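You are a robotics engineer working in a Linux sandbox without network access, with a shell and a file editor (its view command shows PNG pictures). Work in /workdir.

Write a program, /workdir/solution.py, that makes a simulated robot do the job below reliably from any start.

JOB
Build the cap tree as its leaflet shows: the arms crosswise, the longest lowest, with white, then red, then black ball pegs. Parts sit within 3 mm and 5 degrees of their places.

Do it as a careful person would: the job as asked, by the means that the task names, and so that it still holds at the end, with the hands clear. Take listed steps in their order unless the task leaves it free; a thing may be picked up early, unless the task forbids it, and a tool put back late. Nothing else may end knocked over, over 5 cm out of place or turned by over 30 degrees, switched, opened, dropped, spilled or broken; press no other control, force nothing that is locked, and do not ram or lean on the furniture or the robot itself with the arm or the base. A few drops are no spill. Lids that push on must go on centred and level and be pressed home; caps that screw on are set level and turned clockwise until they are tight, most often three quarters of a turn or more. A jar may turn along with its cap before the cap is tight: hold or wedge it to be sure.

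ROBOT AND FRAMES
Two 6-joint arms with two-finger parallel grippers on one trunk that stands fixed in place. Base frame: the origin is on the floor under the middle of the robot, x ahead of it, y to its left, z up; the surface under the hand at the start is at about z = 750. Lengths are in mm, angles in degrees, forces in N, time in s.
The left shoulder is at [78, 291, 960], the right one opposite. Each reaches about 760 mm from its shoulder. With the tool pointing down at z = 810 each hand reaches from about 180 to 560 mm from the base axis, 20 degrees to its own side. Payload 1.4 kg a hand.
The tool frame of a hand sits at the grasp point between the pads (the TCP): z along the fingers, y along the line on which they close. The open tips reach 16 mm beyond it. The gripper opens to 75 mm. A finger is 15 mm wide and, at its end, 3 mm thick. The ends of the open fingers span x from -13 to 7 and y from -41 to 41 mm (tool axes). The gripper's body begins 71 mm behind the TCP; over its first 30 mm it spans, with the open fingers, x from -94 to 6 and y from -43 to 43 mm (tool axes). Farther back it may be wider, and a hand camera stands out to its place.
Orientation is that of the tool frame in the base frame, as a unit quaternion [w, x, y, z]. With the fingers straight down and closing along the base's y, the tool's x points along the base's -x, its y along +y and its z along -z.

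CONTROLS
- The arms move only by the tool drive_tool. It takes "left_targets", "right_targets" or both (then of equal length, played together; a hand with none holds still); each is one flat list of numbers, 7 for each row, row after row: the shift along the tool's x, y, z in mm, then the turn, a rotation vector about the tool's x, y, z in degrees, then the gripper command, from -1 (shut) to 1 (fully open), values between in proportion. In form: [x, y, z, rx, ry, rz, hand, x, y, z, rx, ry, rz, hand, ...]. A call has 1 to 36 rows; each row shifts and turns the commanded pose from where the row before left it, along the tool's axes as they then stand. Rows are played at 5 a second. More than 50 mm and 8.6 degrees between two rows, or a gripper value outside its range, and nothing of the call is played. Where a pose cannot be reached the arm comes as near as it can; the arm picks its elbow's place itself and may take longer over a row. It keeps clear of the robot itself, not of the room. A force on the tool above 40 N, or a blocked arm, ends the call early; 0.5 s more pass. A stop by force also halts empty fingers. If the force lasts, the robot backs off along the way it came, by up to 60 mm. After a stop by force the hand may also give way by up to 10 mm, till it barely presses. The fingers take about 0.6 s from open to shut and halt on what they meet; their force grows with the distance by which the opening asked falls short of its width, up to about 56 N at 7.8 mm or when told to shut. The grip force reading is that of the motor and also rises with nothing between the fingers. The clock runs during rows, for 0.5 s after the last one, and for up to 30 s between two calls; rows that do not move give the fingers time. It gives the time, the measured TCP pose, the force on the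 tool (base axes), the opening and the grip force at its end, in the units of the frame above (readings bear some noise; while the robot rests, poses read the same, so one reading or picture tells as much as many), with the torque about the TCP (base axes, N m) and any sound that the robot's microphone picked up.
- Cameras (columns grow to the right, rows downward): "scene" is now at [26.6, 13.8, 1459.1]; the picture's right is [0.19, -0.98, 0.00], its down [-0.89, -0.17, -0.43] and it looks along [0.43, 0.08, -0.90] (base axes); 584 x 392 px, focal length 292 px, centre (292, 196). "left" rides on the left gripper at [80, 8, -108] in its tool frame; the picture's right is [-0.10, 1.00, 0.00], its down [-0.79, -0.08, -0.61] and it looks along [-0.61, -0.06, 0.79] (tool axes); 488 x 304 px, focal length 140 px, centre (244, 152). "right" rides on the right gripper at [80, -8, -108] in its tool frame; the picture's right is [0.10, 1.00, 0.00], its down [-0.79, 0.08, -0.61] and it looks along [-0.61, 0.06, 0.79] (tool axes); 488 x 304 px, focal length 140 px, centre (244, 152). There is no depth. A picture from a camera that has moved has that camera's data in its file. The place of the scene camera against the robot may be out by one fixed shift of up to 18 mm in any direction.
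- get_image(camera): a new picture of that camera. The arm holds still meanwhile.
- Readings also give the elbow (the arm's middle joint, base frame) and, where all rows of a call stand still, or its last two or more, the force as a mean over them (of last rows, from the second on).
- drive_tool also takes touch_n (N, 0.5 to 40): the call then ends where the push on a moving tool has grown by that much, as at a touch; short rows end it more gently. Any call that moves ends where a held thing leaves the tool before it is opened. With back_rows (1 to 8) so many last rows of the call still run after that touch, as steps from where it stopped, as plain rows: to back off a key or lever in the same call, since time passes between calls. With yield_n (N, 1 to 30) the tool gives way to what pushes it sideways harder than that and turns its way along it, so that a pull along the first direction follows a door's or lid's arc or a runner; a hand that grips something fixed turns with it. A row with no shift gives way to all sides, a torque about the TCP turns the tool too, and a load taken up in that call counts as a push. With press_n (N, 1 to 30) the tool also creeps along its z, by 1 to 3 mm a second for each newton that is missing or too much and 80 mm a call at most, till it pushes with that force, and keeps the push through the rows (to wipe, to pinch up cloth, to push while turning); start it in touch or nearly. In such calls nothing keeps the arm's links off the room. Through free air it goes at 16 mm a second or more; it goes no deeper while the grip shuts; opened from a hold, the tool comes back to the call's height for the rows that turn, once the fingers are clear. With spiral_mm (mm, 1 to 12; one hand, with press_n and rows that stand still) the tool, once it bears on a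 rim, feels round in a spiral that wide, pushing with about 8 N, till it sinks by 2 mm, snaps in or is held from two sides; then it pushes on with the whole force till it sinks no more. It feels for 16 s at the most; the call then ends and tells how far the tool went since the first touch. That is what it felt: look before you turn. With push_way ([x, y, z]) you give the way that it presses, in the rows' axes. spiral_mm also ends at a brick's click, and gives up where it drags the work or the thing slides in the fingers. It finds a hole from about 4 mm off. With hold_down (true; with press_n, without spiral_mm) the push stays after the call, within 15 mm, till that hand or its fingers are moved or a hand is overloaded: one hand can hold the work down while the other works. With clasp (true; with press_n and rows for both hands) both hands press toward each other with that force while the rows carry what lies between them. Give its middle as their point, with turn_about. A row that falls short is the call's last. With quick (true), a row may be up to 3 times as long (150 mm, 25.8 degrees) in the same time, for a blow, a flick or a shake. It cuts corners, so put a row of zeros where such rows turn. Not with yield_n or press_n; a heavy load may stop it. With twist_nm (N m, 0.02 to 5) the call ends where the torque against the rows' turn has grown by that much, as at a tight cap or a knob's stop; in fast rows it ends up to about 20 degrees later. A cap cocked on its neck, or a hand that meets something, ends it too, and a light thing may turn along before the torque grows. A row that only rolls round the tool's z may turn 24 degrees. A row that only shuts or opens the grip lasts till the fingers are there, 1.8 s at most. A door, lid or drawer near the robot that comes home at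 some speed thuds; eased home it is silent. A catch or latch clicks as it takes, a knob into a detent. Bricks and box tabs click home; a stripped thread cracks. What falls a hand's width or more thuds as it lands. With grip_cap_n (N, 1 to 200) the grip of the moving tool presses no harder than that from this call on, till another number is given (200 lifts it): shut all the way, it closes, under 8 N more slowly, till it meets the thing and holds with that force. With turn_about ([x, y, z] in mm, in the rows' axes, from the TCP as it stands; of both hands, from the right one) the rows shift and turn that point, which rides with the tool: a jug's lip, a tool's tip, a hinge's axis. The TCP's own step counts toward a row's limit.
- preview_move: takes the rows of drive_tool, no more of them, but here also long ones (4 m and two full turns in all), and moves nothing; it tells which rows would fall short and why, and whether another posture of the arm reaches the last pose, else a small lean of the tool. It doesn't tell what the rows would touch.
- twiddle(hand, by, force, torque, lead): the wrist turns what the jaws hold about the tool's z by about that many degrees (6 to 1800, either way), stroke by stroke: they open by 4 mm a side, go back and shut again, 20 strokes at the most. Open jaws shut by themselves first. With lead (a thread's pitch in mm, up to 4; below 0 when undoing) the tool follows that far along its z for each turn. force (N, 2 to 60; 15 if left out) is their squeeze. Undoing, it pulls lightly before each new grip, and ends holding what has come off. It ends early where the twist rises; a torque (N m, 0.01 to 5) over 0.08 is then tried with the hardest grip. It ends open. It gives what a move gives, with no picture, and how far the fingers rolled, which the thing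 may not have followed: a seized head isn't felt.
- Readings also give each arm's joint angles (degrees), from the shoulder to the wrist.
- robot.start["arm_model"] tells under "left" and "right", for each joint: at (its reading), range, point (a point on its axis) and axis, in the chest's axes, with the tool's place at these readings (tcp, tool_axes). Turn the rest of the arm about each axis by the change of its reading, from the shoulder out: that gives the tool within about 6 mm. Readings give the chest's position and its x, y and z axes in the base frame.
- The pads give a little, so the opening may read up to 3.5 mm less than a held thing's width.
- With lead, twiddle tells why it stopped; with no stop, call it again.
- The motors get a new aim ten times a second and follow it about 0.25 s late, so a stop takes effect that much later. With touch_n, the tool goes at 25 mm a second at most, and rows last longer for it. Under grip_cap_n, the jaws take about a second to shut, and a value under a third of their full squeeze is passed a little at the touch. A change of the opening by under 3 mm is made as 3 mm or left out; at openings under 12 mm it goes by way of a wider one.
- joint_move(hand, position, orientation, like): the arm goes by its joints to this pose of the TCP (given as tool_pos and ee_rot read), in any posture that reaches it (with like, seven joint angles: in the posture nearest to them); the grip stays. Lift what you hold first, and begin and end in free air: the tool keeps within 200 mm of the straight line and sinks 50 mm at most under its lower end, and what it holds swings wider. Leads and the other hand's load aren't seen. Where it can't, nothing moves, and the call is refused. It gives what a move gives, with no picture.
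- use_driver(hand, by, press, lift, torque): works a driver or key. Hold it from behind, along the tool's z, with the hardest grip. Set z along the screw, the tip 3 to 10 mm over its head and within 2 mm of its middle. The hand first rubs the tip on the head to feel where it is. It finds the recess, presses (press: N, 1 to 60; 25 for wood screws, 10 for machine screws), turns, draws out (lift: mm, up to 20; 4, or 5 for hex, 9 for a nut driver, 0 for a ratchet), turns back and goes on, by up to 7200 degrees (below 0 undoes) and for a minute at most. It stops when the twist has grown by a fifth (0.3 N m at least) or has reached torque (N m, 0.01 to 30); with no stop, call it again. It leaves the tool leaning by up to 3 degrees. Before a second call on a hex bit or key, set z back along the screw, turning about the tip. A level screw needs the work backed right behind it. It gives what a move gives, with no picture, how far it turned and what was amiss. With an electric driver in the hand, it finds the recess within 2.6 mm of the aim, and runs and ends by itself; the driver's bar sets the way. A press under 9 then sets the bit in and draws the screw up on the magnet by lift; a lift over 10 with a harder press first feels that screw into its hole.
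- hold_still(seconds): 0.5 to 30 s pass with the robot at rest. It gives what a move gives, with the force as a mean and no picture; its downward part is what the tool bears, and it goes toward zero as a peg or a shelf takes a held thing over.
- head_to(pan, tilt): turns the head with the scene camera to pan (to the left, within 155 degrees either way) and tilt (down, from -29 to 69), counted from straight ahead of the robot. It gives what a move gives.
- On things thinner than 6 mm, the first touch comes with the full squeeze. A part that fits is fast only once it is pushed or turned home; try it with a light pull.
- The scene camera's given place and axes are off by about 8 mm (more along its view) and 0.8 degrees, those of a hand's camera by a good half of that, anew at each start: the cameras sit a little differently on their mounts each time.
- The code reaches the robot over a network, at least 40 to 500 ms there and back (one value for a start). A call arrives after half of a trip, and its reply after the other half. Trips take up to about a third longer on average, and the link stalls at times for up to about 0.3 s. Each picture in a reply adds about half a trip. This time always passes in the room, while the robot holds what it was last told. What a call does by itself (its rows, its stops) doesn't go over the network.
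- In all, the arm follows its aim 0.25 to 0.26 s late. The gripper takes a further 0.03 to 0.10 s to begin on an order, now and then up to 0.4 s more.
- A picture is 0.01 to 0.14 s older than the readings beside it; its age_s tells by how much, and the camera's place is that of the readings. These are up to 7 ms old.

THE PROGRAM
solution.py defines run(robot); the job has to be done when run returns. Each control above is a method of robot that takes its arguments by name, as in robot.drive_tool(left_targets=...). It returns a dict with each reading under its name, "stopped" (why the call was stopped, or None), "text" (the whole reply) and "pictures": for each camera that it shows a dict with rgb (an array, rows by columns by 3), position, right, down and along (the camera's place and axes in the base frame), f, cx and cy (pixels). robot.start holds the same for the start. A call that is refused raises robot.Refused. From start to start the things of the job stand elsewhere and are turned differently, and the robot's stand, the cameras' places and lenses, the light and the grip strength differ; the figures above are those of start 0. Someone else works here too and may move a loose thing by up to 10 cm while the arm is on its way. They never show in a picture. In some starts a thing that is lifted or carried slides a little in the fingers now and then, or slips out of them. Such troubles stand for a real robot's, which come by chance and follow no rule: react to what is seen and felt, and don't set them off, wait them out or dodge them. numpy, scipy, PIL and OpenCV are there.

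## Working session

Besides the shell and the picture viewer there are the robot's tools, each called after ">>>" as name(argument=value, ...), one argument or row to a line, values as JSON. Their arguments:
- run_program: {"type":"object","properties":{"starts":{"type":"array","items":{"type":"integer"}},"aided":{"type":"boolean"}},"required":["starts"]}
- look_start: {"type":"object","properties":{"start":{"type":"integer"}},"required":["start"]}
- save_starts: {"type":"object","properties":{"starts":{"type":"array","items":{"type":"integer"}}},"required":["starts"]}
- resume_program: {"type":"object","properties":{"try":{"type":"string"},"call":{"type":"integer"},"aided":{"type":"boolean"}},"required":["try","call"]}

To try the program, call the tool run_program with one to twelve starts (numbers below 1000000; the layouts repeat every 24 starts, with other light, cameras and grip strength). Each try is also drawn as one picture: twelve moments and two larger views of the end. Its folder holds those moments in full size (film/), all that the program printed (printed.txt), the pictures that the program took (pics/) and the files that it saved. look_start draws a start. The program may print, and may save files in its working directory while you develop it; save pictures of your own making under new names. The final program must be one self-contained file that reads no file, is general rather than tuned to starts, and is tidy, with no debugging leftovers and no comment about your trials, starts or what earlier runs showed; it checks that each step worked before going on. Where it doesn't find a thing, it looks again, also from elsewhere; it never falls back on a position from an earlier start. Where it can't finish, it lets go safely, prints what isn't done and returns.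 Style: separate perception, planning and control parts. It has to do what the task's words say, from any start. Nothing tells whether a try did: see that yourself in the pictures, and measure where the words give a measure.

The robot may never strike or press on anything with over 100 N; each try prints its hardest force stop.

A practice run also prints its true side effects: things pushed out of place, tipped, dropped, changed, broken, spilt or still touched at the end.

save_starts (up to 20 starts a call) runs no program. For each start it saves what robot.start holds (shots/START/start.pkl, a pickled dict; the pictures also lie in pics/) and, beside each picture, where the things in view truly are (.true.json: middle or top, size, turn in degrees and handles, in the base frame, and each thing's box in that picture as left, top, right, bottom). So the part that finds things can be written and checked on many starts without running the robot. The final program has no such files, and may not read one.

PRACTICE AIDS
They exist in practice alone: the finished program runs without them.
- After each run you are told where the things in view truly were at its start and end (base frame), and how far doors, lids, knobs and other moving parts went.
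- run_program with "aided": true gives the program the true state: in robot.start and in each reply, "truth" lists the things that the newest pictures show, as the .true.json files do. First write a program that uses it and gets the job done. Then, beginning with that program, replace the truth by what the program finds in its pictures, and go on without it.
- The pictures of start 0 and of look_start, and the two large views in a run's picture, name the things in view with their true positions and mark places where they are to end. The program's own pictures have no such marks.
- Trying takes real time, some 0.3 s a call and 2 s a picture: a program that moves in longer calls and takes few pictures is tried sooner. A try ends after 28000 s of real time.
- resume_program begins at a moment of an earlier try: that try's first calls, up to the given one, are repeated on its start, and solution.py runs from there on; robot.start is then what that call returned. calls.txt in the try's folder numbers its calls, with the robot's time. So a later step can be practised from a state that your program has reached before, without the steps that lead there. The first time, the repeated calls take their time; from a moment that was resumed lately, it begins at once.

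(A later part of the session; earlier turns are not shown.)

```bash
cd /workdir && ls && wc -l src/*.py *.py && cat src/a_geometry.py
```

```text
S.pkl
V.pkl
build.py
data.py
dbg.py
dim3.py
dim4.py
kin0.py
lg.py
lib0.py
mont.py
old
pics
runs
shots
sol.py
solution.py
src
start0
t1.py
t2.py
t3.py
t4.py
v
vis0.py
x1.py
x2.py
   247 src/a_geometry.py
   123 src/b_robot.py
   188 src/c_vision.py
   171 src/d_belief.py
    96 src/e_tracking.py
   113 src/g_room.py
    85 src/j_arms.py
    11 build.py
    12 data.py
    27 dbg.py
    30 dim3.py
    45 dim4.py
    20 kin0.py
    13 lg.py
    48 lib0.py
    14 mont.py
  1051 sol.py
  1066 solution.py
    15 t1.py
    21 t2.py
    31 t3.py
    35 t4.py
   143 vis0.py
    86 x1.py
    14 x2.py
  3705 total
"""Build the cap tree with two arms.

Parts of the program: geometry and robot model, perception, planning, control, the job.
Lengths are in mm, angles in degrees; a pose is a 4 x 4 matrix in the base frame.
"""
from itertools import combinations, product

import cv2
import numpy as np
from scipy.ndimage import distance_transform_edt
from scipy.sparse.csgraph import dijkstra
from scipy.spatial.transform import Rotation

# =============================================================================
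# Geometry
# =============================================================================

X, Y, Z = np.eye(3)
norm = np.linalg.norm


def unit(v):
    return v / max(norm(v), 1e-9)


def pose(R=np.eye(3), p=(0, 0, 0)):
    T = np.eye(4)
    T[:3, :3], T[:3, 3] = R, p
    return T


def inv(T):
    return pose(T[:3, :3].T, -T[:3, :3].T @ T[:3, 3])


def apply(T, points):
    return np.asarray(points, float) @ T[:3, :3].T + T[:3, 3]


def shifted(T, d):
    return pose(T[:3, :3], T[:3, 3] + d)


def rot(vector):
    return cv2.Rodrigues(np.radians(np.asarray(vector, float)))[0]


def rotvec(R):
    return Rotation.from_matrix(R).as_rotvec(degrees=True)


def angle(a, b):
    return np.degrees(np.arctan2(norm(np.cross(a, b)), np.dot(a, b)))


def turn_onto(a, b):
    """The smallest rotation that takes direction a to direction b."""
    return rot(unit(np.cross(a, b)) * angle(a, b))


def twist(d, pivot):
    """The motion that turns by d[3:] about the pivot and shifts by d[:3]."""
    R = rot(d[3:])
    return pose(R, pivot - R @ pivot + d[:3])


def gap_between(A, B, pivot):
    """The twist about the pivot that takes pose A to pose B."""
    D = B @ inv(A)
    return np.r_[apply(D, pivot) - pivot, rotvec(D[:3, :3])]


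def carry_over(lever):
    """Matrix that restates a small twist at a point `lever` away from its pivot."""
    M = np.eye(6)
    M[:3, 3:] = np.radians(np.cross(np.eye(3), lever)).T
    return M


def spread(shift, turn, R=np.eye(3)):
    """Covariance of a twist with these deviations along and about the axes R."""
    A = np.kron(np.eye(2), R)
    return A @ np.diag(np.r_[np.ones(3) * shift, np.ones(3) * turn] ** 2) @ A.T


def box(length, width, z0, z1, x=0.0, y=0.0):
    return "box", np.array([x, y, (z0 + z1) / 2]), np.array([length, width, z1 - z0]) / 2


def cylinder(radius, z0, z1, x=0.0, y=0.0):
    return "cylinder", np.array([x, y, (z0 + z1) / 2]), np.array([radius, radius, (z1 - z0) / 2])


def ball(radius, z):
    return "ball", np.array([0.0, 0.0, z]), np.full(3, float(radius))


class Shape:
    """A rigid shape of boxes, upright cylinders and balls, with the rims of its holes."""

    def __init__(self, solids, rims=(), centre=None):
        self.solids, self.rims = list(solids), list(rims)
        low = np.min([c - h for _, c, h in solids], 0)
        high = np.max([c + h for _, c, h in solids], 0)
        self.centre = (low + high) / 2 if centre is None else np.array(centre, float)
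        self.radius = norm(np.maximum(high - self.centre, self.centre - low))
        self.height = high[2]
        self.skin, self.normals = self._skin(max(7.0, self.radius / 14))

    def distance(self, points):
        """Signed distance of points (in the shape's frame) from the surface."""
        out = np.full(points.shape[:-1], np.inf)
        for kind, c, h in self.solids:
            p = points - c
            if kind == "ball":
                out = np.minimum(out, norm(p, axis=-1) - h[0])
                continue
            if kind == "box":
                q = np.abs(p) - h
            else:
                q = np.stack([np.hypot(p[..., 0], p[..., 1]) - h[0], np.abs(p[..., 2]) - h[2]], -1)
            out = np.minimum(out, norm(np.maximum(q, 0), axis=-1) + np.minimum(q.max(-1), 0))
        return out

    def blocks(self, points, eye, shrink=0.4):
        """Which of the straight lines from the points to the eye pass through the shape."""
        hit = np.zeros(len(points), bool)
        d = eye - points
        d = np.where(np.abs(d) < 1e-9, 1e-9, d)
        for kind, c, h in self.solids:
            o, h = points - c, h - shrink
            first, last = np.zeros(len(points)), np.ones(len(points))
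            n = {"box": 0, "cylinder": 2, "ball": 3}[kind]
            if n < 3:
                a, b = (-h[n:] - o[:, n:]) / d[:, n:], (h[n:] - o[:, n:]) / d[:, n:]
                first = np.maximum(first, np.minimum(a, b).max(1))
                last = np.minimum(last, np.maximum(a, b).min(1))
            if n:
                dd, od = (d[:, :n] ** 2).sum(1), (d[:, :n] * o[:, :n]).sum(1)
                root = np.sqrt(np.maximum(od ** 2 - dd * ((o[:, :n] ** 2).sum(1) - h[0] ** 2), 0))
                first, last = np.maximum(first, (-od - root) / dd), np.minimum(last, (root - od) / dd)
            hit |= first < last
        return hit

    def outline(self, eye, step):
        """Edges and contours as seen from the eye, as pieces of about `step` radians."""
        pieces = []

        def line(a, b):
            size, length = step * max(norm((a + b) / 2 - eye), 30), norm(b - a)
            margin = min(0.2, size / 6 / length)
            t = np.linspace(margin, 1 - margin, int(np.clip(round(length / size), 1, 40)) + 1)
            points = a + t[:, None] * (b - a)
            pieces.append((points[:-1], points[1:]))

        def circle(c, u, v, r):
            n = int(np.clip(round(2 * np.pi * r / (step * norm(c - eye))), 10, 60))
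            t = np.arange(n)[:, None] * 2 * np.pi / n
            middle, half = c + r * (np.cos(t) * u + np.sin(t) * v), (np.cos(t) * v - np.sin(t) * u) * r * np.pi / n
            pieces.append((middle - half, middle + half))

        for kind, c, h in self.solids + self.rims:
            sight = eye - c
            if kind == "box":
                for k in np.flatnonzero(h):
                    u, v, w = np.roll(np.eye(3), -k, 0)
                    for a, b in product({-h @ v, h @ v}, {-h @ w, h @ w}):
                        line(c + a * v + b * w - h[k] * u, c + a * v + b * w + h[k] * u)
            elif kind == "cylinder":
                for z in {-h[2], h[2]}:
                    circle(c + z * Z, X, Y, h[0])
                if h[2] > 0 and norm(sight[:2]) > h[0]:
                    for side in (1, -1):
                        t = np.arctan2(sight[1], sight[0]) + side * np.arccos(h[0] / norm(sight[:2]))
                        middle = c + h[0] * (np.cos(t) * X + np.sin(t) * Y)
                        line(middle - h[2] * Z, middle + h[2] * Z)
            else:
                w, sine = unit(sight), min(h[0] / norm(sight), 0.99)
                u = unit(np.cross(w, np.eye(3)[np.argmin(np.abs(w))]))
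                circle(c + w * h[0] * sine, u, np.cross(w, u), h[0] * np.sqrt(1 - sine ** 2))
        return np.vstack([p[0] for p in pieces]), np.vstack([p[1] for p in pieces])

    def _skin(self, step):
        """Points spread over the surface, with their normals."""
        points, normals = [], []
        for kind, c, h in self.solids:
            cells = [int(max(2, round(2 * x / step))) for x in h]
            for k, side in product(range(3), (1, -1)):
                axes = [[side] if i == k else (np.arange(n) + 0.5) * 2 / n - 1 for i, n in enumerate(cells)]
                p = np.array(list(product(*axes)), float)
                n = np.tile(side * np.eye(3)[k], (len(p), 1))
                if kind == "ball":
                    p = n = p / norm(p, axis=1)[:, None]
                elif kind == "cylinder":
                    p[:, :2] *= (np.abs(p[:, :2]).max(1) / np.maximum(norm(p[:, :2], axis=1), 1e-9))[:, None]
                    n = n if k == 2 else p * [1, 1, 0]
                points.append(c + p * h)
                normals.append(n)
        points, normals = np.vstack(points), np.vstack(normals)
        outside = self.distance(points + 0.5 * normals) > 0.2
        return points[outside], normals[outside]


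# The kit. Every shape has its origin under its middle and z along its axis.
TABLE_Z, BOARD_Z = 750.0, 758.0
TIMBER, ARM_THICK, TENON, TENON_LENGTH, SOCKET = 33.5, 14.0, 15.7, 32.0, 17.0
PIN_LENGTH, HOLE_RADIUS, HOLE_INSET = 13.0, 5.5, 16.0
ARM_LENGTH = {"long arm": 320.0, "medium arm": 260.0, "short arm": 200.0}
RACK_HOLES = [(x, y) for x in (-125.0, -53.0, 19.0) for y in (-165.0, -240.0)]


def arm_shape(length):
    holes = [cylinder(HOLE_RADIUS, ARM_THICK, ARM_THICK, s * (length / 2 - HOLE_INSET)) for s in (1, -1)]
    return Shape([box(length, TIMBER, 0, ARM_THICK)], holes + [box(SOCKET, SOCKET, ARM_THICK, ARM_THICK)])


SHAPES = {name: arm_shape(length) for name, length in ARM_LENGTH.items()}
SHAPES.update(
    board=Shape([box(350, 620, 0, 8), box(196, 125, 8, 23, -53, -202.5)],
                [cylinder(HOLE_RADIUS, 23, 23, x, y) for x, y in RACK_HOLES]),
    foot=Shape([cylinder(84, 0, 25.3), box(TIMBER, TIMBER, 25.7, 90), box(TENON, TENON, 90, 122)]),
    block=Shape([box(TIMBER, TIMBER, 0, 72), box(TENON, TENON, 72, 104)], [box(SOCKET, SOCKET, 0, 0)], (0, 0, 42)),
    peg=Shape([ball(18.7, 42), cylinder(10.5, PIN_LENGTH, 27), cylinder(4.2, 0, PIN_LENGTH)], centre=(0, 0, 42)),
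    top=Shape([ball(23.7, 52), box(TIMBER, TIMBER, 0, 32)], [box(SOCKET, SOCKET, 0, 0)], (0, 0, 40)))


class Body:
    """A thing at pose `T`. Its `parent` is None, the hand that holds it or the foot that bears it."""

    def __init__(self, kind, T, colour=None):
        self.kind, self.T, self.colour, self.shape = kind, T, colour, SHAPES[kind]
        self.name = f"{colour} {kind}" if kind == "peg" else kind
        self.parent, self.local = None, T

    @property
    def centre(self):
        return apply(self.T, self.shape.centre)

    @property
    def axis(self):
        return self.T[:3, 2]

    @property
    def solid(self):
        return self.shape, self.T
```

```bash
cd /workdir && cat src/b_robot.py src/c_vision.py
```

```text
# =============================================================================
# Robot model
# =============================================================================

SIDE = {"left": 1, "right": -1}
SHOULDER = {hand: np.array([60.0, 300 * side, 960]) for hand, side in SIDE.items()}
DOWN = np.diag([-1.0, 1.0, -1.0])
JOINT_LOW = np.array([-148.0, -88, 2, -88, 2, -118])
JOINT_HIGH = np.array([173.0, 118, 175, 88, 178, 118])
UPPER_ARM, FOREARM, WRIST_DROP, TOOL_OFFSET = 264.0, np.array([245.0, 0, 60]), 74.0, np.array([-44, 0, -166.3])
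FULL_OPENING = 75.0
CAMERA_PLACE = np.array([80.0, 0, -108])
# A finger from its tip backward: z, thickness, and x of its slanting edge (tool frame).
FINGER = np.array([[16, 2.6, -8], [8, 4.1, -16], [0, 5.5, -23], [-10, 7.2, -29.6], [-20, 11.3, -36],
                   [-32, 16.4, -48], [-44, 21.4, -66], [-55, 25, -98], [-71, 25, -98]])
FINGER_BACK = 6.4


def tool_axes(heading, tilt):
    """Tool orientation with the jaws level, leaning by `tilt` from straight down toward `heading`."""
    return rot(heading * Z) @ rot(-tilt * Y) @ DOWN


def spin(axis, degrees):
    """Rotations about a coordinate axis, for an array of angles."""
    c, s = np.cos(np.radians(degrees)), np.sin(np.radians(degrees))
    i, j = (axis + 1) % 3, (axis + 2) % 3
    R = np.zeros(np.shape(degrees) + (3, 3))
    R[..., axis, axis], R[..., i, i], R[..., j, j], R[..., j, i], R[..., i, j] = 1, c, c, s, -s
    return R


def forward(hand, q):
    """Tool poses, joint places and joint axes for joint angles (..., 6)."""
    s, q = SIDE[hand], np.asarray(q, float)
    p = np.broadcast_to(SHOULDER[hand], q.shape[:-1] + (3,))
    R = np.broadcast_to(np.eye(3), q.shape[:-1] + (3, 3))
    places, axes = [], []
    links = [(2, -s, 0, 20 * X), (1, 1, 0, UPPER_ARM * Z), (1, 1, 90, FOREARM), (1, 1, 90, -WRIST_DROP * Z),
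             (0, s, 90, 0 * Z), (2, s, 0, TOOL_OFFSET)]
    for k, (axis, sign, zero, link) in enumerate(links):
        places.append(p)
        axes.append(sign * R[..., axis])
        R = R @ spin(axis, sign * (q[..., k] - zero))
        p = p + R @ link
    T = np.zeros(q.shape[:-1] + (4, 4))
    T[..., :3, :3], T[..., :3, 3], T[..., 3, 3] = R @ DOWN, p, 1
    return T, np.stack(places, -2), np.stack(axes, -2)


def joint_margin(q):
    """Degrees left to the nearest joint limit or to the stretched elbow."""
    return np.minimum(np.minimum(q - JOINT_LOW, JOINT_HIGH - q).min(-1), (q[..., 2] - 24) / 2)


def inverse(hand, T):
    """Joint angles for tool poses (..., 4, 4); `joint_margin` is negative where there are none."""
    s, F = SIDE[hand], T[..., :3, :3] @ DOWN
    w = T[..., :3, 3] - F @ TOOL_OFFSET - SHOULDER[hand]
    heading = np.degrees(np.arctan2(w[..., 1], w[..., 0]))
    F = spin(2, -heading) @ F
    pitch = np.arctan2(F[..., 0, 2], F[..., 2, 2])
    lean, roll = np.arcsin(np.clip(-F[..., 1, 2], -1, 1)), np.arctan2(F[..., 1, 0], F[..., 1, 1])
    r = np.hypot(w[..., 0], w[..., 1]) - 20 + WRIST_DROP * np.sin(pitch)
    z = w[..., 2] + WRIST_DROP * np.cos(pitch)
    fore = norm(FOREARM)
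    bend = np.arccos(np.clip((r * r + z * z - UPPER_ARM ** 2 - fore ** 2) / (2 * UPPER_ARM * fore), -1, 1))
    shoulder = np.degrees(np.arctan2(r, z) - np.arctan2(fore * np.sin(bend), UPPER_ARM + fore * np.cos(bend)))
    elbow = np.degrees(bend + np.arctan2(FOREARM[2], FOREARM[0]))
    return np.stack([-s * heading, shoulder, elbow, np.degrees(pitch) + 180 - shoulder - elbow,
                     90 + s * np.degrees(lean), s * np.degrees(roll)], -1)


def finger_edges(opening):
    """Pieces of the fingers' contours as the hand's camera sees them (tool frame)."""
    z, thick = FINGER[:7, 0], FINGER[:7, 1]
    slant = [-10.3, -17.7, -23.4, -29.6, -35.9, -43.8, -52.8]
    starts, ends = [], []
    for s in (1, -1):
        outer = np.c_[np.full(7, FINGER_BACK), s * (opening / 2 + thick), z]
        inner = np.c_[slant, np.full(7, s * (opening / 2 + 1.2)), z]
        for line in (outer, inner):
            middle = (line[:-1] + line[1:]) / 2
            starts += [line[:-1], middle]
            ends += [middle, line[1:]]
        starts.append([[FINGER_BACK, s * opening / 2, z[0]]])
        ends.append(outer[:1])
    return np.vstack(starts), np.vstack(ends)


def gripper_hulls(opening):
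    """Convex point sets that cover the gripper (tool frame), for masking it in pictures."""
    hulls = [np.array(list(product((-98, 8), (-55, 55), (-58, -100))), float),
             np.array(list(product((-75, -12), (-32, 32), (-90, -165))), float)]
    for s, k in product((1, -1), range(len(FINGER) - 1)):
        hulls.append(np.array([(x, s * (opening / 2 + y), z) for z, thick, slant in FINGER[k:k + 2]
                               for x, y in ((FINGER_BACK, 0), (FINGER_BACK, thick), (slant, 1), (slant, thick))]))
    return hulls


def gripper_spheres(opening):
    """Spheres (x, y, z, radius) that stand for the gripper and its camera (tool frame)."""
    spheres = []
    for s, (z, thick, slant) in product((1, -1), FINGER[:-1]):
        r = thick / 2
        for x in np.linspace(FINGER_BACK - r, slant + r, int((FINGER_BACK - slant) / max(8, 2 * r)) + 2):
            spheres.append((x, s * (opening / 2 + r), min(z, FINGER[0, 0] - r), r))
    spheres += [(x, y, -77, 17) for x in (-80, -56, -32, -10) for y in (-36, -12, 12, 36)]
    spheres += [(-44, 0, z, 33) for z in (-105, -135, -165)]
    spheres += [(x, 0, -121, 12) for x in (5, 25, 45, 65)] + [(88, y, -118, 17) for y in (-8, 8)]
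    return np.array(spheres, float)


def link_spheres(places, axes):
    """Sphere centres and radii for the wrist and the links, from `forward`'s places and axes."""
    shoulder, elbow, wrist, knuckle = (places[..., k, :] for k in (1, 2, 3, 4))
    across = np.cross(axes[..., 3, :], wrist - knuckle) / WRIST_DROP
    centres = [wrist, knuckle + 55 * across + 0.1 * (wrist - knuckle), (wrist + knuckle) / 2 + 40 * across]
    centres += [elbow + t * (wrist - elbow) for t in (0, 0.25, 0.5, 0.75)]
    centres += [shoulder + t * (elbow - shoulder) for t in (0.33, 0.66)]
    return np.stack(centres, -2), np.array([45.0, 38, 40, 62, 58, 50, 45, 45, 50])


# =============================================================================
# Perception: fitting shapes to the edges in a picture
# =============================================================================

CLUTTER = 0.15
GAMMA = 2.2


def camera_pose(picture):
    u, _, v = np.linalg.svd(np.array([picture["right"], picture["down"], picture["along"]], float).T)
    return pose(u @ v, picture["position"])


class View:
    """A picture, the pose of its camera, and which of its pixels the robot leaves free."""

    def __init__(self, camera, picture):
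        self.camera, self.T = camera, camera_pose(picture)
        self.f, self.middle = picture["f"], np.array([picture["cx"], picture["cy"]]) - 0.5
        rgb = np.asarray(picture["rgb"], np.float32)[..., :3]
        self.light = cv2.GaussianBlur((rgb / max(np.percentile(rgb, 75), 10)) ** GAMMA, (0, 0), 0.6)
        self.rgb = 130 * self.light ** (1 / GAMMA)
        self.free = np.ones(rgb.shape[:2], np.uint8)

    @property
    def eye(self):
        return self.T[:3, 3]

    def project(self, points):
        q = (points - self.eye) @ self.T[:3, :3]
        return q[..., :2] / np.maximum(q[..., 2:], 1e-3) * self.f + self.middle, q[..., 2]

    def ray(self, uv):
        d = (np.asarray(uv, float) - self.middle) / self.f
        return np.concatenate([d, np.ones(d.shape[:-1] + (1,))], -1) @ self.T[:3, :3].T

    def at_height(self, uv, z):
        d = self.ray(uv)
        return self.eye + d * ((z - self.eye[2]) / np.minimum(d[..., 2:], -1e-3))

    def sample(self, uv, image=None):
        """Values of the picture (or of a map of its size) at pixel places (n, ..., 2)."""
        image = self.rgb if image is None else image
        flat = uv.reshape(len(uv), -1, 2).astype(np.float32)
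        values = cv2.remap(image, flat[..., 0], flat[..., 1], cv2.INTER_LINEAR, borderMode=cv2.BORDER_REPLICATE)
        return values.reshape(uv.shape[:-1] + image.shape[2:])

    def mask_hull(self, points):
        uv, depth = self.project(points)
        if (depth > 10).sum() > 2:
            hull = cv2.convexHull(np.clip(uv[depth > 10], -3000, 3000).round().astype(np.int32))
            cv2.fillConvexPoly(self.free, hull, 0)
            cv2.polylines(self.free, [hull], True, 0, 3)

    def mask_spheres(self, centres, radii):
        uv, depth = self.project(centres)
        for p, d, r in zip(uv, depth, radii):
            if d > r and np.abs(p).max() < 3000:
                stretch = np.hypot(1, norm(p - self.middle) / self.f)
                cv2.circle(self.free, (int(p[0]), int(p[1])), int(self.f * r / d * stretch + 2), 0, -1)

    def sees(self, points, blockers=()):
        """Which points lie in the free part of the picture with none of the (shape, pose) before them."""
        uv, depth = self.project(points)
        ok = (depth > 15) & (uv > 3).all(1) & (uv < np.array(self.free.shape[::-1]) - 4).all(1)
        ok[ok] = self.free[uv[ok, 1].round().astype(int), uv[ok, 0].round().astype(int)] > 0
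        for shape, T in blockers:
            d, c = points[ok] - self.eye, apply(T, shape.centre) - self.eye
            t = np.clip(d @ c / np.maximum((d * d).sum(1), 1e-9), 0, 1)
            near = np.flatnonzero(ok)[norm(d * t[:, None] - c, axis=1) < shape.radius]
            if len(near):
                back = inv(T)
                ok[near] = ~shape.blocks(apply(back, points[near]), apply(back, self.eye))
        return ok

    def outline(self, things, blockers=()):
        """The visible pieces of the outlines of (shape, pose) things."""
        ends = [[apply(T, p) for p in shape.outline(apply(inv(T), self.eye), 6 / self.f)] for shape, T in things]
        a, b = np.vstack([e[0] for e in ends]), np.vstack([e[1] for e in ends])
        ok = self.sees((a + b) / 2, list(things) + list(blockers))
        return a[ok], b[ok]


class Edges:
    """Pieces of a model's outline laid over a picture, and the picture's edges beside each."""

    def __init__(self, view, starts, ends):
        along = view.project(ends)[0] - view.project(starts)[0]
        length = norm(along, axis=1)
        ok = (length > 1) & (length < 40)
        self.view, self.points, self.along = view, ((starts + ends) / 2)[ok], along[ok]
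        self.uv = view.project(self.points)[0]
        self.normal = (along[:, ::-1] * [-1, 1] / np.maximum(length, 1e-9)[:, None])[ok]
        self.weight = np.minimum(length[ok] / 6, 1)

    def jacobian(self, pivot):
        """Pixels that each piece moves along its normal for a twist about the pivot."""
        R = self.view.T[:3, :3]
        q = (self.points - self.view.eye) @ R
        g = np.c_[self.normal, -(self.normal * q[:, :2]).sum(1) / q[:, 2]] * self.view.f / q[:, 2:] @ R.T
        return np.c_[g, np.radians(np.cross(self.points - pivot, g))]

    def contrast(self, reach):
        """Offsets along the normals, and there the slope of the colour and its weight by brightness."""
        offsets = np.arange(-reach - 1.5, reach + 1.6, 0.5)
        grid = (self.uv[:, None, None] + np.linspace(-0.4, 0.4, 5)[:, None, None] * self.along[:, None, None]
                + offsets[:, None] * self.normal[:, None, None])
        light = self.view.sample(grid, self.view.light).mean(1)
        colour = 130 * light ** (1 / GAMMA)

        def slope(values):
            step = values[:, 4:] - values[:, :-4]
            grey = step.mean(2, keepdims=True)
            return np.sqrt(grey[..., 0] ** 2 + 3 * ((step - grey) ** 2).mean(2))

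        return offsets[2:-2], slope(light), slope(colour) * 2 / np.sqrt(colour[:, 2:-2].mean(2) + 20)

    def peaks(self, reach, keep):
        """Offsets and strengths (0 to 1) of the strongest edges beside each piece."""
        offsets, slope, contrast = self.contrast(reach)
        left, middle, right = slope[:, :-2], slope[:, 1:-1], slope[:, 2:]
        strength = np.where((middle > left) & (middle >= right), contrast[:, 1:-1], 0)
        place = offsets[1:-1] + (strength > 0) * 0.25 * (left - right) / np.minimum(left - 2 * middle + right, -1e-9)
        best = np.argsort(-strength, 1)[:, :keep]
        strength = np.take_along_axis(strength, best, 1) ** 2
        return np.take_along_axis(place, best, 1), strength / (strength + 1)


class Fit:
    """The motion that lays an outline onto a picture's edges, within a prior covariance.

    `outline(motion)` gives the visible pieces after that motion. The result is `motion` and its
    `twist` about the pivot, the picture's `information` on it, and `quality`, the matched share.
    """

    def __init__(self, view, outline, pivot, prior, rounds=3):
        L, z = np.linalg.cholesky(prior + 1e-6 * np.eye(6)), np.zeros(6)
        self.quality = self.size = self.score = 0.0
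        self.twist, self.motion = np.zeros(6), np.eye(4)
        self.information, self.pull = np.zeros((6, 6)), np.zeros(6)
        for turn in range(rounds):
            edges = Edges(view, *outline(twist(L @ z, pivot)))
            if edges.weight.sum() < 3:
                self.quality = self.size = self.score = 0.0
                return
            J = edges.jacobian(pivot + (L @ z)[:3]) @ L
            z, curvature, match = self._solve(edges, J, z, wide=turn == 0)
        back = np.linalg.inv(L)
        self.twist, self.motion = L @ z, twist(L @ z, pivot)
        self.information, self.pull = back.T @ curvature @ back, back.T @ (curvature @ z + z)
        self.size = edges.weight.sum()
        self.quality = match @ edges.weight / self.size
        self.surprise = norm(z)
        self.score = np.log(CLUTTER + match) @ edges.weight - self.size * np.log(CLUTTER + 0.15) - z @ z / 2

    @staticmethod
    def _solve(edges, J, z, wide):
        scatter = np.percentile(norm(J, axis=1), 70) if wide else 0
        place, strength = edges.peaks(np.ceil(np.clip(3 * scatter, 4, 45)), 8 if scatter > 2 else 3)
        place, w = place + (J @ z)[:, None], edges.weight

        def likeness(guesses, blur):
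            return strength * np.exp(-0.5 * (((guesses @ J.T)[..., None] - place) / blur) ** 2)

        def merit(guesses, blur):
            return np.log(CLUTTER + likeness(guesses, blur).max(2)) @ w - 0.5 * (guesses ** 2).sum(1)

        guesses, blurs = z[None], [1.1, 0.9, 0.7, 0.6, 0.5, 0.5]
        if scatter > 0.8:
            blur = np.clip(scatter / 3, 1, 3)
            guesses = np.random.default_rng(0).normal(size=(int(np.clip(40 * scatter ** 2, 60, 1500)), 6))
            guesses[0] = z
            merits = np.concatenate([merit(part, blur) for part in np.array_split(guesses, 10)])
            guesses, blurs = guesses[np.argsort(-merits)[:20]], np.geomspace(blur, 0.6, 8)
        for blur in blurs:
            share = likeness(guesses, blur)
            share *= (w / blur ** 2)[:, None] / (CLUTTER + share.sum(2, keepdims=True))
            curvature = (J.T * share.sum(2)[:, None]) @ J
            guesses = np.linalg.solve(curvature + np.eye(6), ((share * place).sum(2) @ J)[..., None])[..., 0]
        k = np.argmax(merit(guesses, 0.7))
        return guesses[k], curvature[k], likeness(guesses[k:k + 1], 0.7)[0].max(1)


def fit_things(view, things, pivot, prior, blockers=(), rounds=3):
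    """Fit (shape, pose) things that move as one."""
    return Fit(view, lambda motion: view.outline([(s, motion @ T) for s, T in things], blockers), pivot, prior, rounds)
```

```bash
cd /workdir && cat src/d_belief.py src/e_tracking.py
```

```text
# =============================================================================
# Perception: what is believed about the robot and the things
# =============================================================================

ARM_ERRORS = {"base": spread(7, 1.2), "joints": np.diag([1.0, 2, 2, 2, 2, 2]) ** 2, "flange": spread(2, 0.5),
              "drift": spread(1.5, 0.25), "mount": spread(4, 0.6)}
ORIGIN = np.zeros(3)


def tool_reading(reply, hand):
    w, x, y, z = reply[f"{hand}_ee_rot"]
    return pose(Rotation.from_quat([x, y, z, w]).as_matrix(), reply[f"{hand}_tool_pos"])


def to_base(T, centre, pivot):
    """Matrix that restates a twist about `centre` of frame T as one about the pivot in base axes."""
    return carry_over(pivot - apply(T, centre)) @ np.kron(np.eye(2), T[:3, :3])


class Belief:
    """A Kalman filter over the poses of the things and the errors of the arms and cameras.

    Each source of error has six terms. `sway` says how they move a frame: a hand, a camera
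    ("camera", name) or a body.
    """

    def __init__(self, start):
        self.P, self.slots, self.error, self.bodies = np.zeros((0, 0)), {}, {}, []
        self.joints, self.opening, self.mount = {}, {}, {}
        for hand in SIDE:
            for name, covariance in ARM_ERRORS.items():
                self._open((hand, name), covariance)
            self.mount[hand] = inv(tool_reading(start, hand)) @ camera_pose(start["pictures"][hand])
        self._open(("scene", "mount"), spread(13, 1.0))
        self.mount["scene"] = camera_pose(start["pictures"]["scene"])
        self.read(start)

    def _open(self, key, covariance):
        n = len(self.P)
        self.slots[key], self.error[key] = slice(n, n + 6), np.zeros(6)
        self.P = np.pad(self.P, (0, 6))
        self.P[n:, n:] = covariance

    def add(self, body, covariance, seen_by=None):
        """Take in a body; the covariance is about its centre, in base axes, as against `seen_by`."""
        self._open(body, np.zeros((6, 6)))
        self.bodies.append(body)
        if seen_by:
            self._restate(body, self.sway(seen_by, body.centre))
        self.loosen(body, covariance)

    def forget(self, body):
        self.bodies.remove(body)
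        gone = self.slots.pop(body)
        self.P = np.delete(np.delete(self.P, gone, 0), gone, 1)
        self.slots = {key: slice(6 * k, 6 * k + 6) for k, key in enumerate(self.slots)}

    def loosen(self, body, covariance):
        """Allow for the body having moved by a twist about its centre (base axes)."""
        A = np.kron(np.eye(2), body.T[:3, :3].T)
        self.P[self.slots[body], self.slots[body]] += A @ covariance @ A.T

    def _restate(self, body, sway):
        F = np.eye(len(self.P))
        F[self.slots[body]] = np.kron(np.eye(2), body.T[:3, :3].T) @ sway
        self.P = F @ self.P @ F.T

    def attach(self, body, parent):
        """Let the body ride with another parent from now on."""
        self._restate(body, self.sway(body, body.centre) - self.sway(parent, body.centre))
        body.parent, body.local = parent, inv(self.frame(parent)) @ body.T

    def of_kind(self, name):
        return [body for body in self.bodies if name in (body.name, body.kind)]

    def riders(self, parent):
        return [body for body in self.bodies if body.parent == parent]

    # ---- the arms

    def read(self, reply):
        for hand in SIDE:
            self.opening[hand] = reply[f"{hand}_finger_gap"]
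            self.moved(hand, tool_reading(reply, hand))

    def moved(self, hand, reading):
        q, drift = inverse(hand, reading), self.slots[hand, "drift"]
        keep = np.exp(-norm(q - self.joints.get(hand, q)) / 30)
        self.P[drift] *= keep
        self.P[:, drift] *= keep
        self.P[drift, drift] += (1 - keep ** 2) * ARM_ERRORS["drift"]
        self.error[hand, "drift"] *= keep
        self.joints[hand] = q
        self._refresh()

    def _ends(self, hand):
        return (twist(self.error[hand, "base"], SHOULDER[hand]),
                twist(self.error[hand, "flange"] + self.error[hand, "drift"], ORIGIN))

    def arm(self, hand, q):
        """Like `forward`, but where the arm truly is at these joint readings."""
        base, flange = self._ends(hand)
        T, places, axes = forward(hand, q + self.error[hand, "joints"])
        return base @ T @ flange, apply(base, places), axes @ base[:3, :3].T

    def joints_for(self, hand, T):
        """The joint readings at which the tool truly is at T."""
        base, flange = self._ends(hand)
        return inverse(hand, inv(base) @ T @ inv(flange)) - self.error[hand, "joints"]

    # ---- frames

    def frame(self, frame):
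        if frame is None:
            return np.eye(4)
        if isinstance(frame, Body):
            return self.frame(frame.parent) @ frame.local
        if frame in SIDE:
            return self.arm(frame, self.joints[frame])[0]
        name = frame[1]
        return self.frame(name if name in SIDE else None) @ self.mount[name] @ twist(self.error[name, "mount"], ORIGIN)

    def sway(self, frame, pivot):
        """The frame's twist about the pivot for each error term."""
        H = np.zeros((6, len(self.P)))
        if isinstance(frame, Body):
            H = self.sway(frame.parent, pivot)
            H[:, self.slots[frame]] = to_base(frame.T, frame.shape.centre, pivot)
        elif frame in SIDE:
            T, places, axes = self.arm(frame, self.joints[frame])
            H[:, self.slots[frame, "base"]] = carry_over(pivot - SHOULDER[frame])
            H[:, self.slots[frame, "joints"]] = np.c_[np.radians(np.cross(axes, pivot - places)), axes].T
            H[:, self.slots[frame, "flange"]] = H[:, self.slots[frame, "drift"]] = to_base(T, ORIGIN, pivot)
        elif frame is not None:
            name = frame[1]
            H = self.sway(name if name in SIDE else None, pivot)
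            H[:, self.slots[name, "mount"]] = to_base(self.frame(frame), ORIGIN, pivot)
        return H

    def between(self, frame, other, pivot):
        """Sway and covariance of one frame against another."""
        H = self.sway(frame, pivot) - self.sway(other, pivot)
        return H, H @ self.P @ H.T

    def _refresh(self):
        for body in self.bodies:
            body.T = self.frame(body)

    # ---- learning

    def learn(self, H, information, pull, floor):
        """Take in a measured twist H x, given in information form, with a floor under its noise."""
        soften = np.linalg.inv(np.eye(len(H)) + information @ floor)
        information, pull = soften @ information, soften @ pull
        gain = self.P @ H.T @ np.linalg.inv(np.eye(len(H)) + information @ H @ self.P @ H.T)
        change = gain @ pull
        self.P = self.P - gain @ information @ H @ self.P
        self.P = (self.P + self.P.T) / 2
        for key, slot in self.slots.items():
            if isinstance(key, Body):
                key.local = key.local @ twist(change[slot], key.shape.centre)
            else:
                self.error[key] += change[slot]
        self._refresh()

    def settle(self, H, values, deviations):
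        """Take in that H x has these values, each within its deviation."""
        weights = np.diag(np.asarray(deviations, float) ** -2)
        self.learn(H, weights, weights @ values, 0 * weights)


# =============================================================================
# Perception: following the known things from picture to picture
# =============================================================================


def sight_noise(view, centre, radius):
    """What a fit can't be trusted on: a fraction of a pixel, and the range told from a small outline."""
    distance = norm(centre - view.eye)
    pixel = distance / view.f
    range_noise = 0.25 * pixel * max(1.0, distance / radius / 2)
    noise = spread(0.15 * pixel, np.degrees(0.25 * pixel / radius))
    noise[:3, :3] += np.outer(centre - view.eye, centre - view.eye) * (range_noise / distance) ** 2
    return noise


class Tracker:
    """Brings pictures into the belief."""

    def __init__(self, belief):
        self.belief = belief
        self.finger_fits = dict.fromkeys(SIDE, 0)

    def absorb(self, camera, picture):
        """Learn from a picture. Returns its view, whose `fits` tell how each body in sight matched."""
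        belief, view = self.belief, View(camera, picture)
        if camera in SIDE:
            belief.moved(camera, view.T @ inv(belief.mount[camera]))
            self._fit_fingers(view)
        else:
            belief.mount[camera] = view.T
        self._mask_robot(view)
        self._register(view)
        order = sorted(belief.bodies, key=lambda b: (b.parent not in SIDE, -b.shape.radius))
        view.fits = {body: self.measure(view, body) for body in order}
        return view

    def _aim(self, view):
        view.T = self.belief.frame(("camera", view.camera))

    def _mask_robot(self, view):
        self._aim(view)
        for hand in SIDE:
            T, places, axes = self.belief.arm(hand, self.belief.joints[hand])
            opening = self.belief.opening[hand]
            if hand == view.camera:
                for hull in gripper_hulls(opening):
                    view.mask_hull(apply(T, hull))
            else:
                spheres = gripper_spheres(opening)
                view.mask_spheres(apply(T, spheres[:, :3]), spheres[:, 3] + 6)
                view.mask_spheres(*link_spheres(places, axes))

    def _fit_fingers(self, view):
        """Find how the camera sits on its gripper, from the first pictures of the empty fingers."""
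        belief, hand = self.belief, view.camera
        if self.finger_fits[hand] >= 5 or belief.riders(hand) or belief.opening[hand] < 30:
            return
        self._aim(view)
        T = belief.frame(hand)
        H, S = belief.between(hand, ("camera", hand), T[:3, 3])
        ends = finger_edges(belief.opening[hand])
        fit = Fit(view, lambda motion: [apply(motion @ T, p) for p in ends], T[:3, 3], S + spread(1, 0.2))
        if fit.quality > 0.6:
            self.finger_fits[hand] += 1
            belief.learn(H, fit.information, fit.pull, spread((1, 1, 2.5), 1, T[:3, :3]))

    def _register(self, view):
        """Place the camera against all the things at rest, taken as one."""
        belief = self.belief
        resting = [body for body in belief.bodies if body.parent not in SIDE]
        if not resting:
            return
        board = belief.of_kind("board")[0]
        H, S = belief.between(board, ("camera", view.camera), view.eye)
        carried = [body.solid for body in belief.bodies if body.parent in SIDE]
        fit = fit_things(view, [body.solid for body in resting], view.eye, 1.5 * S + spread(1, 0.2), carried)
        view.registration = fit
        if fit.size > 20 and fit.quality > 0.3:
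            belief.learn(H, fit.information, fit.pull, spread(2, 0.4))

    def measure(self, view, body, slack=0.0):
        """Fit one body where it is expected, give or take `slack`, and learn from a good match."""
        belief = self.belief
        self._aim(view)
        H, S = belief.between(body, ("camera", view.camera), body.centre)
        others = [other.solid for other in belief.bodies if other is not body]
        floor = sight_noise(view, body.centre, body.shape.radius)
        fit = fit_things(view, [body.solid], body.centre, 2 * S + spread(0.7, 0.3) + slack, others)
        fit.found = fit.size > 5 and fit.quality > 0.4
        if fit.found:
            belief.P += 0  #DBG
            belief.learn(H, fit.information, fit.pull, floor)
        self._aim(view)
        return fit
```

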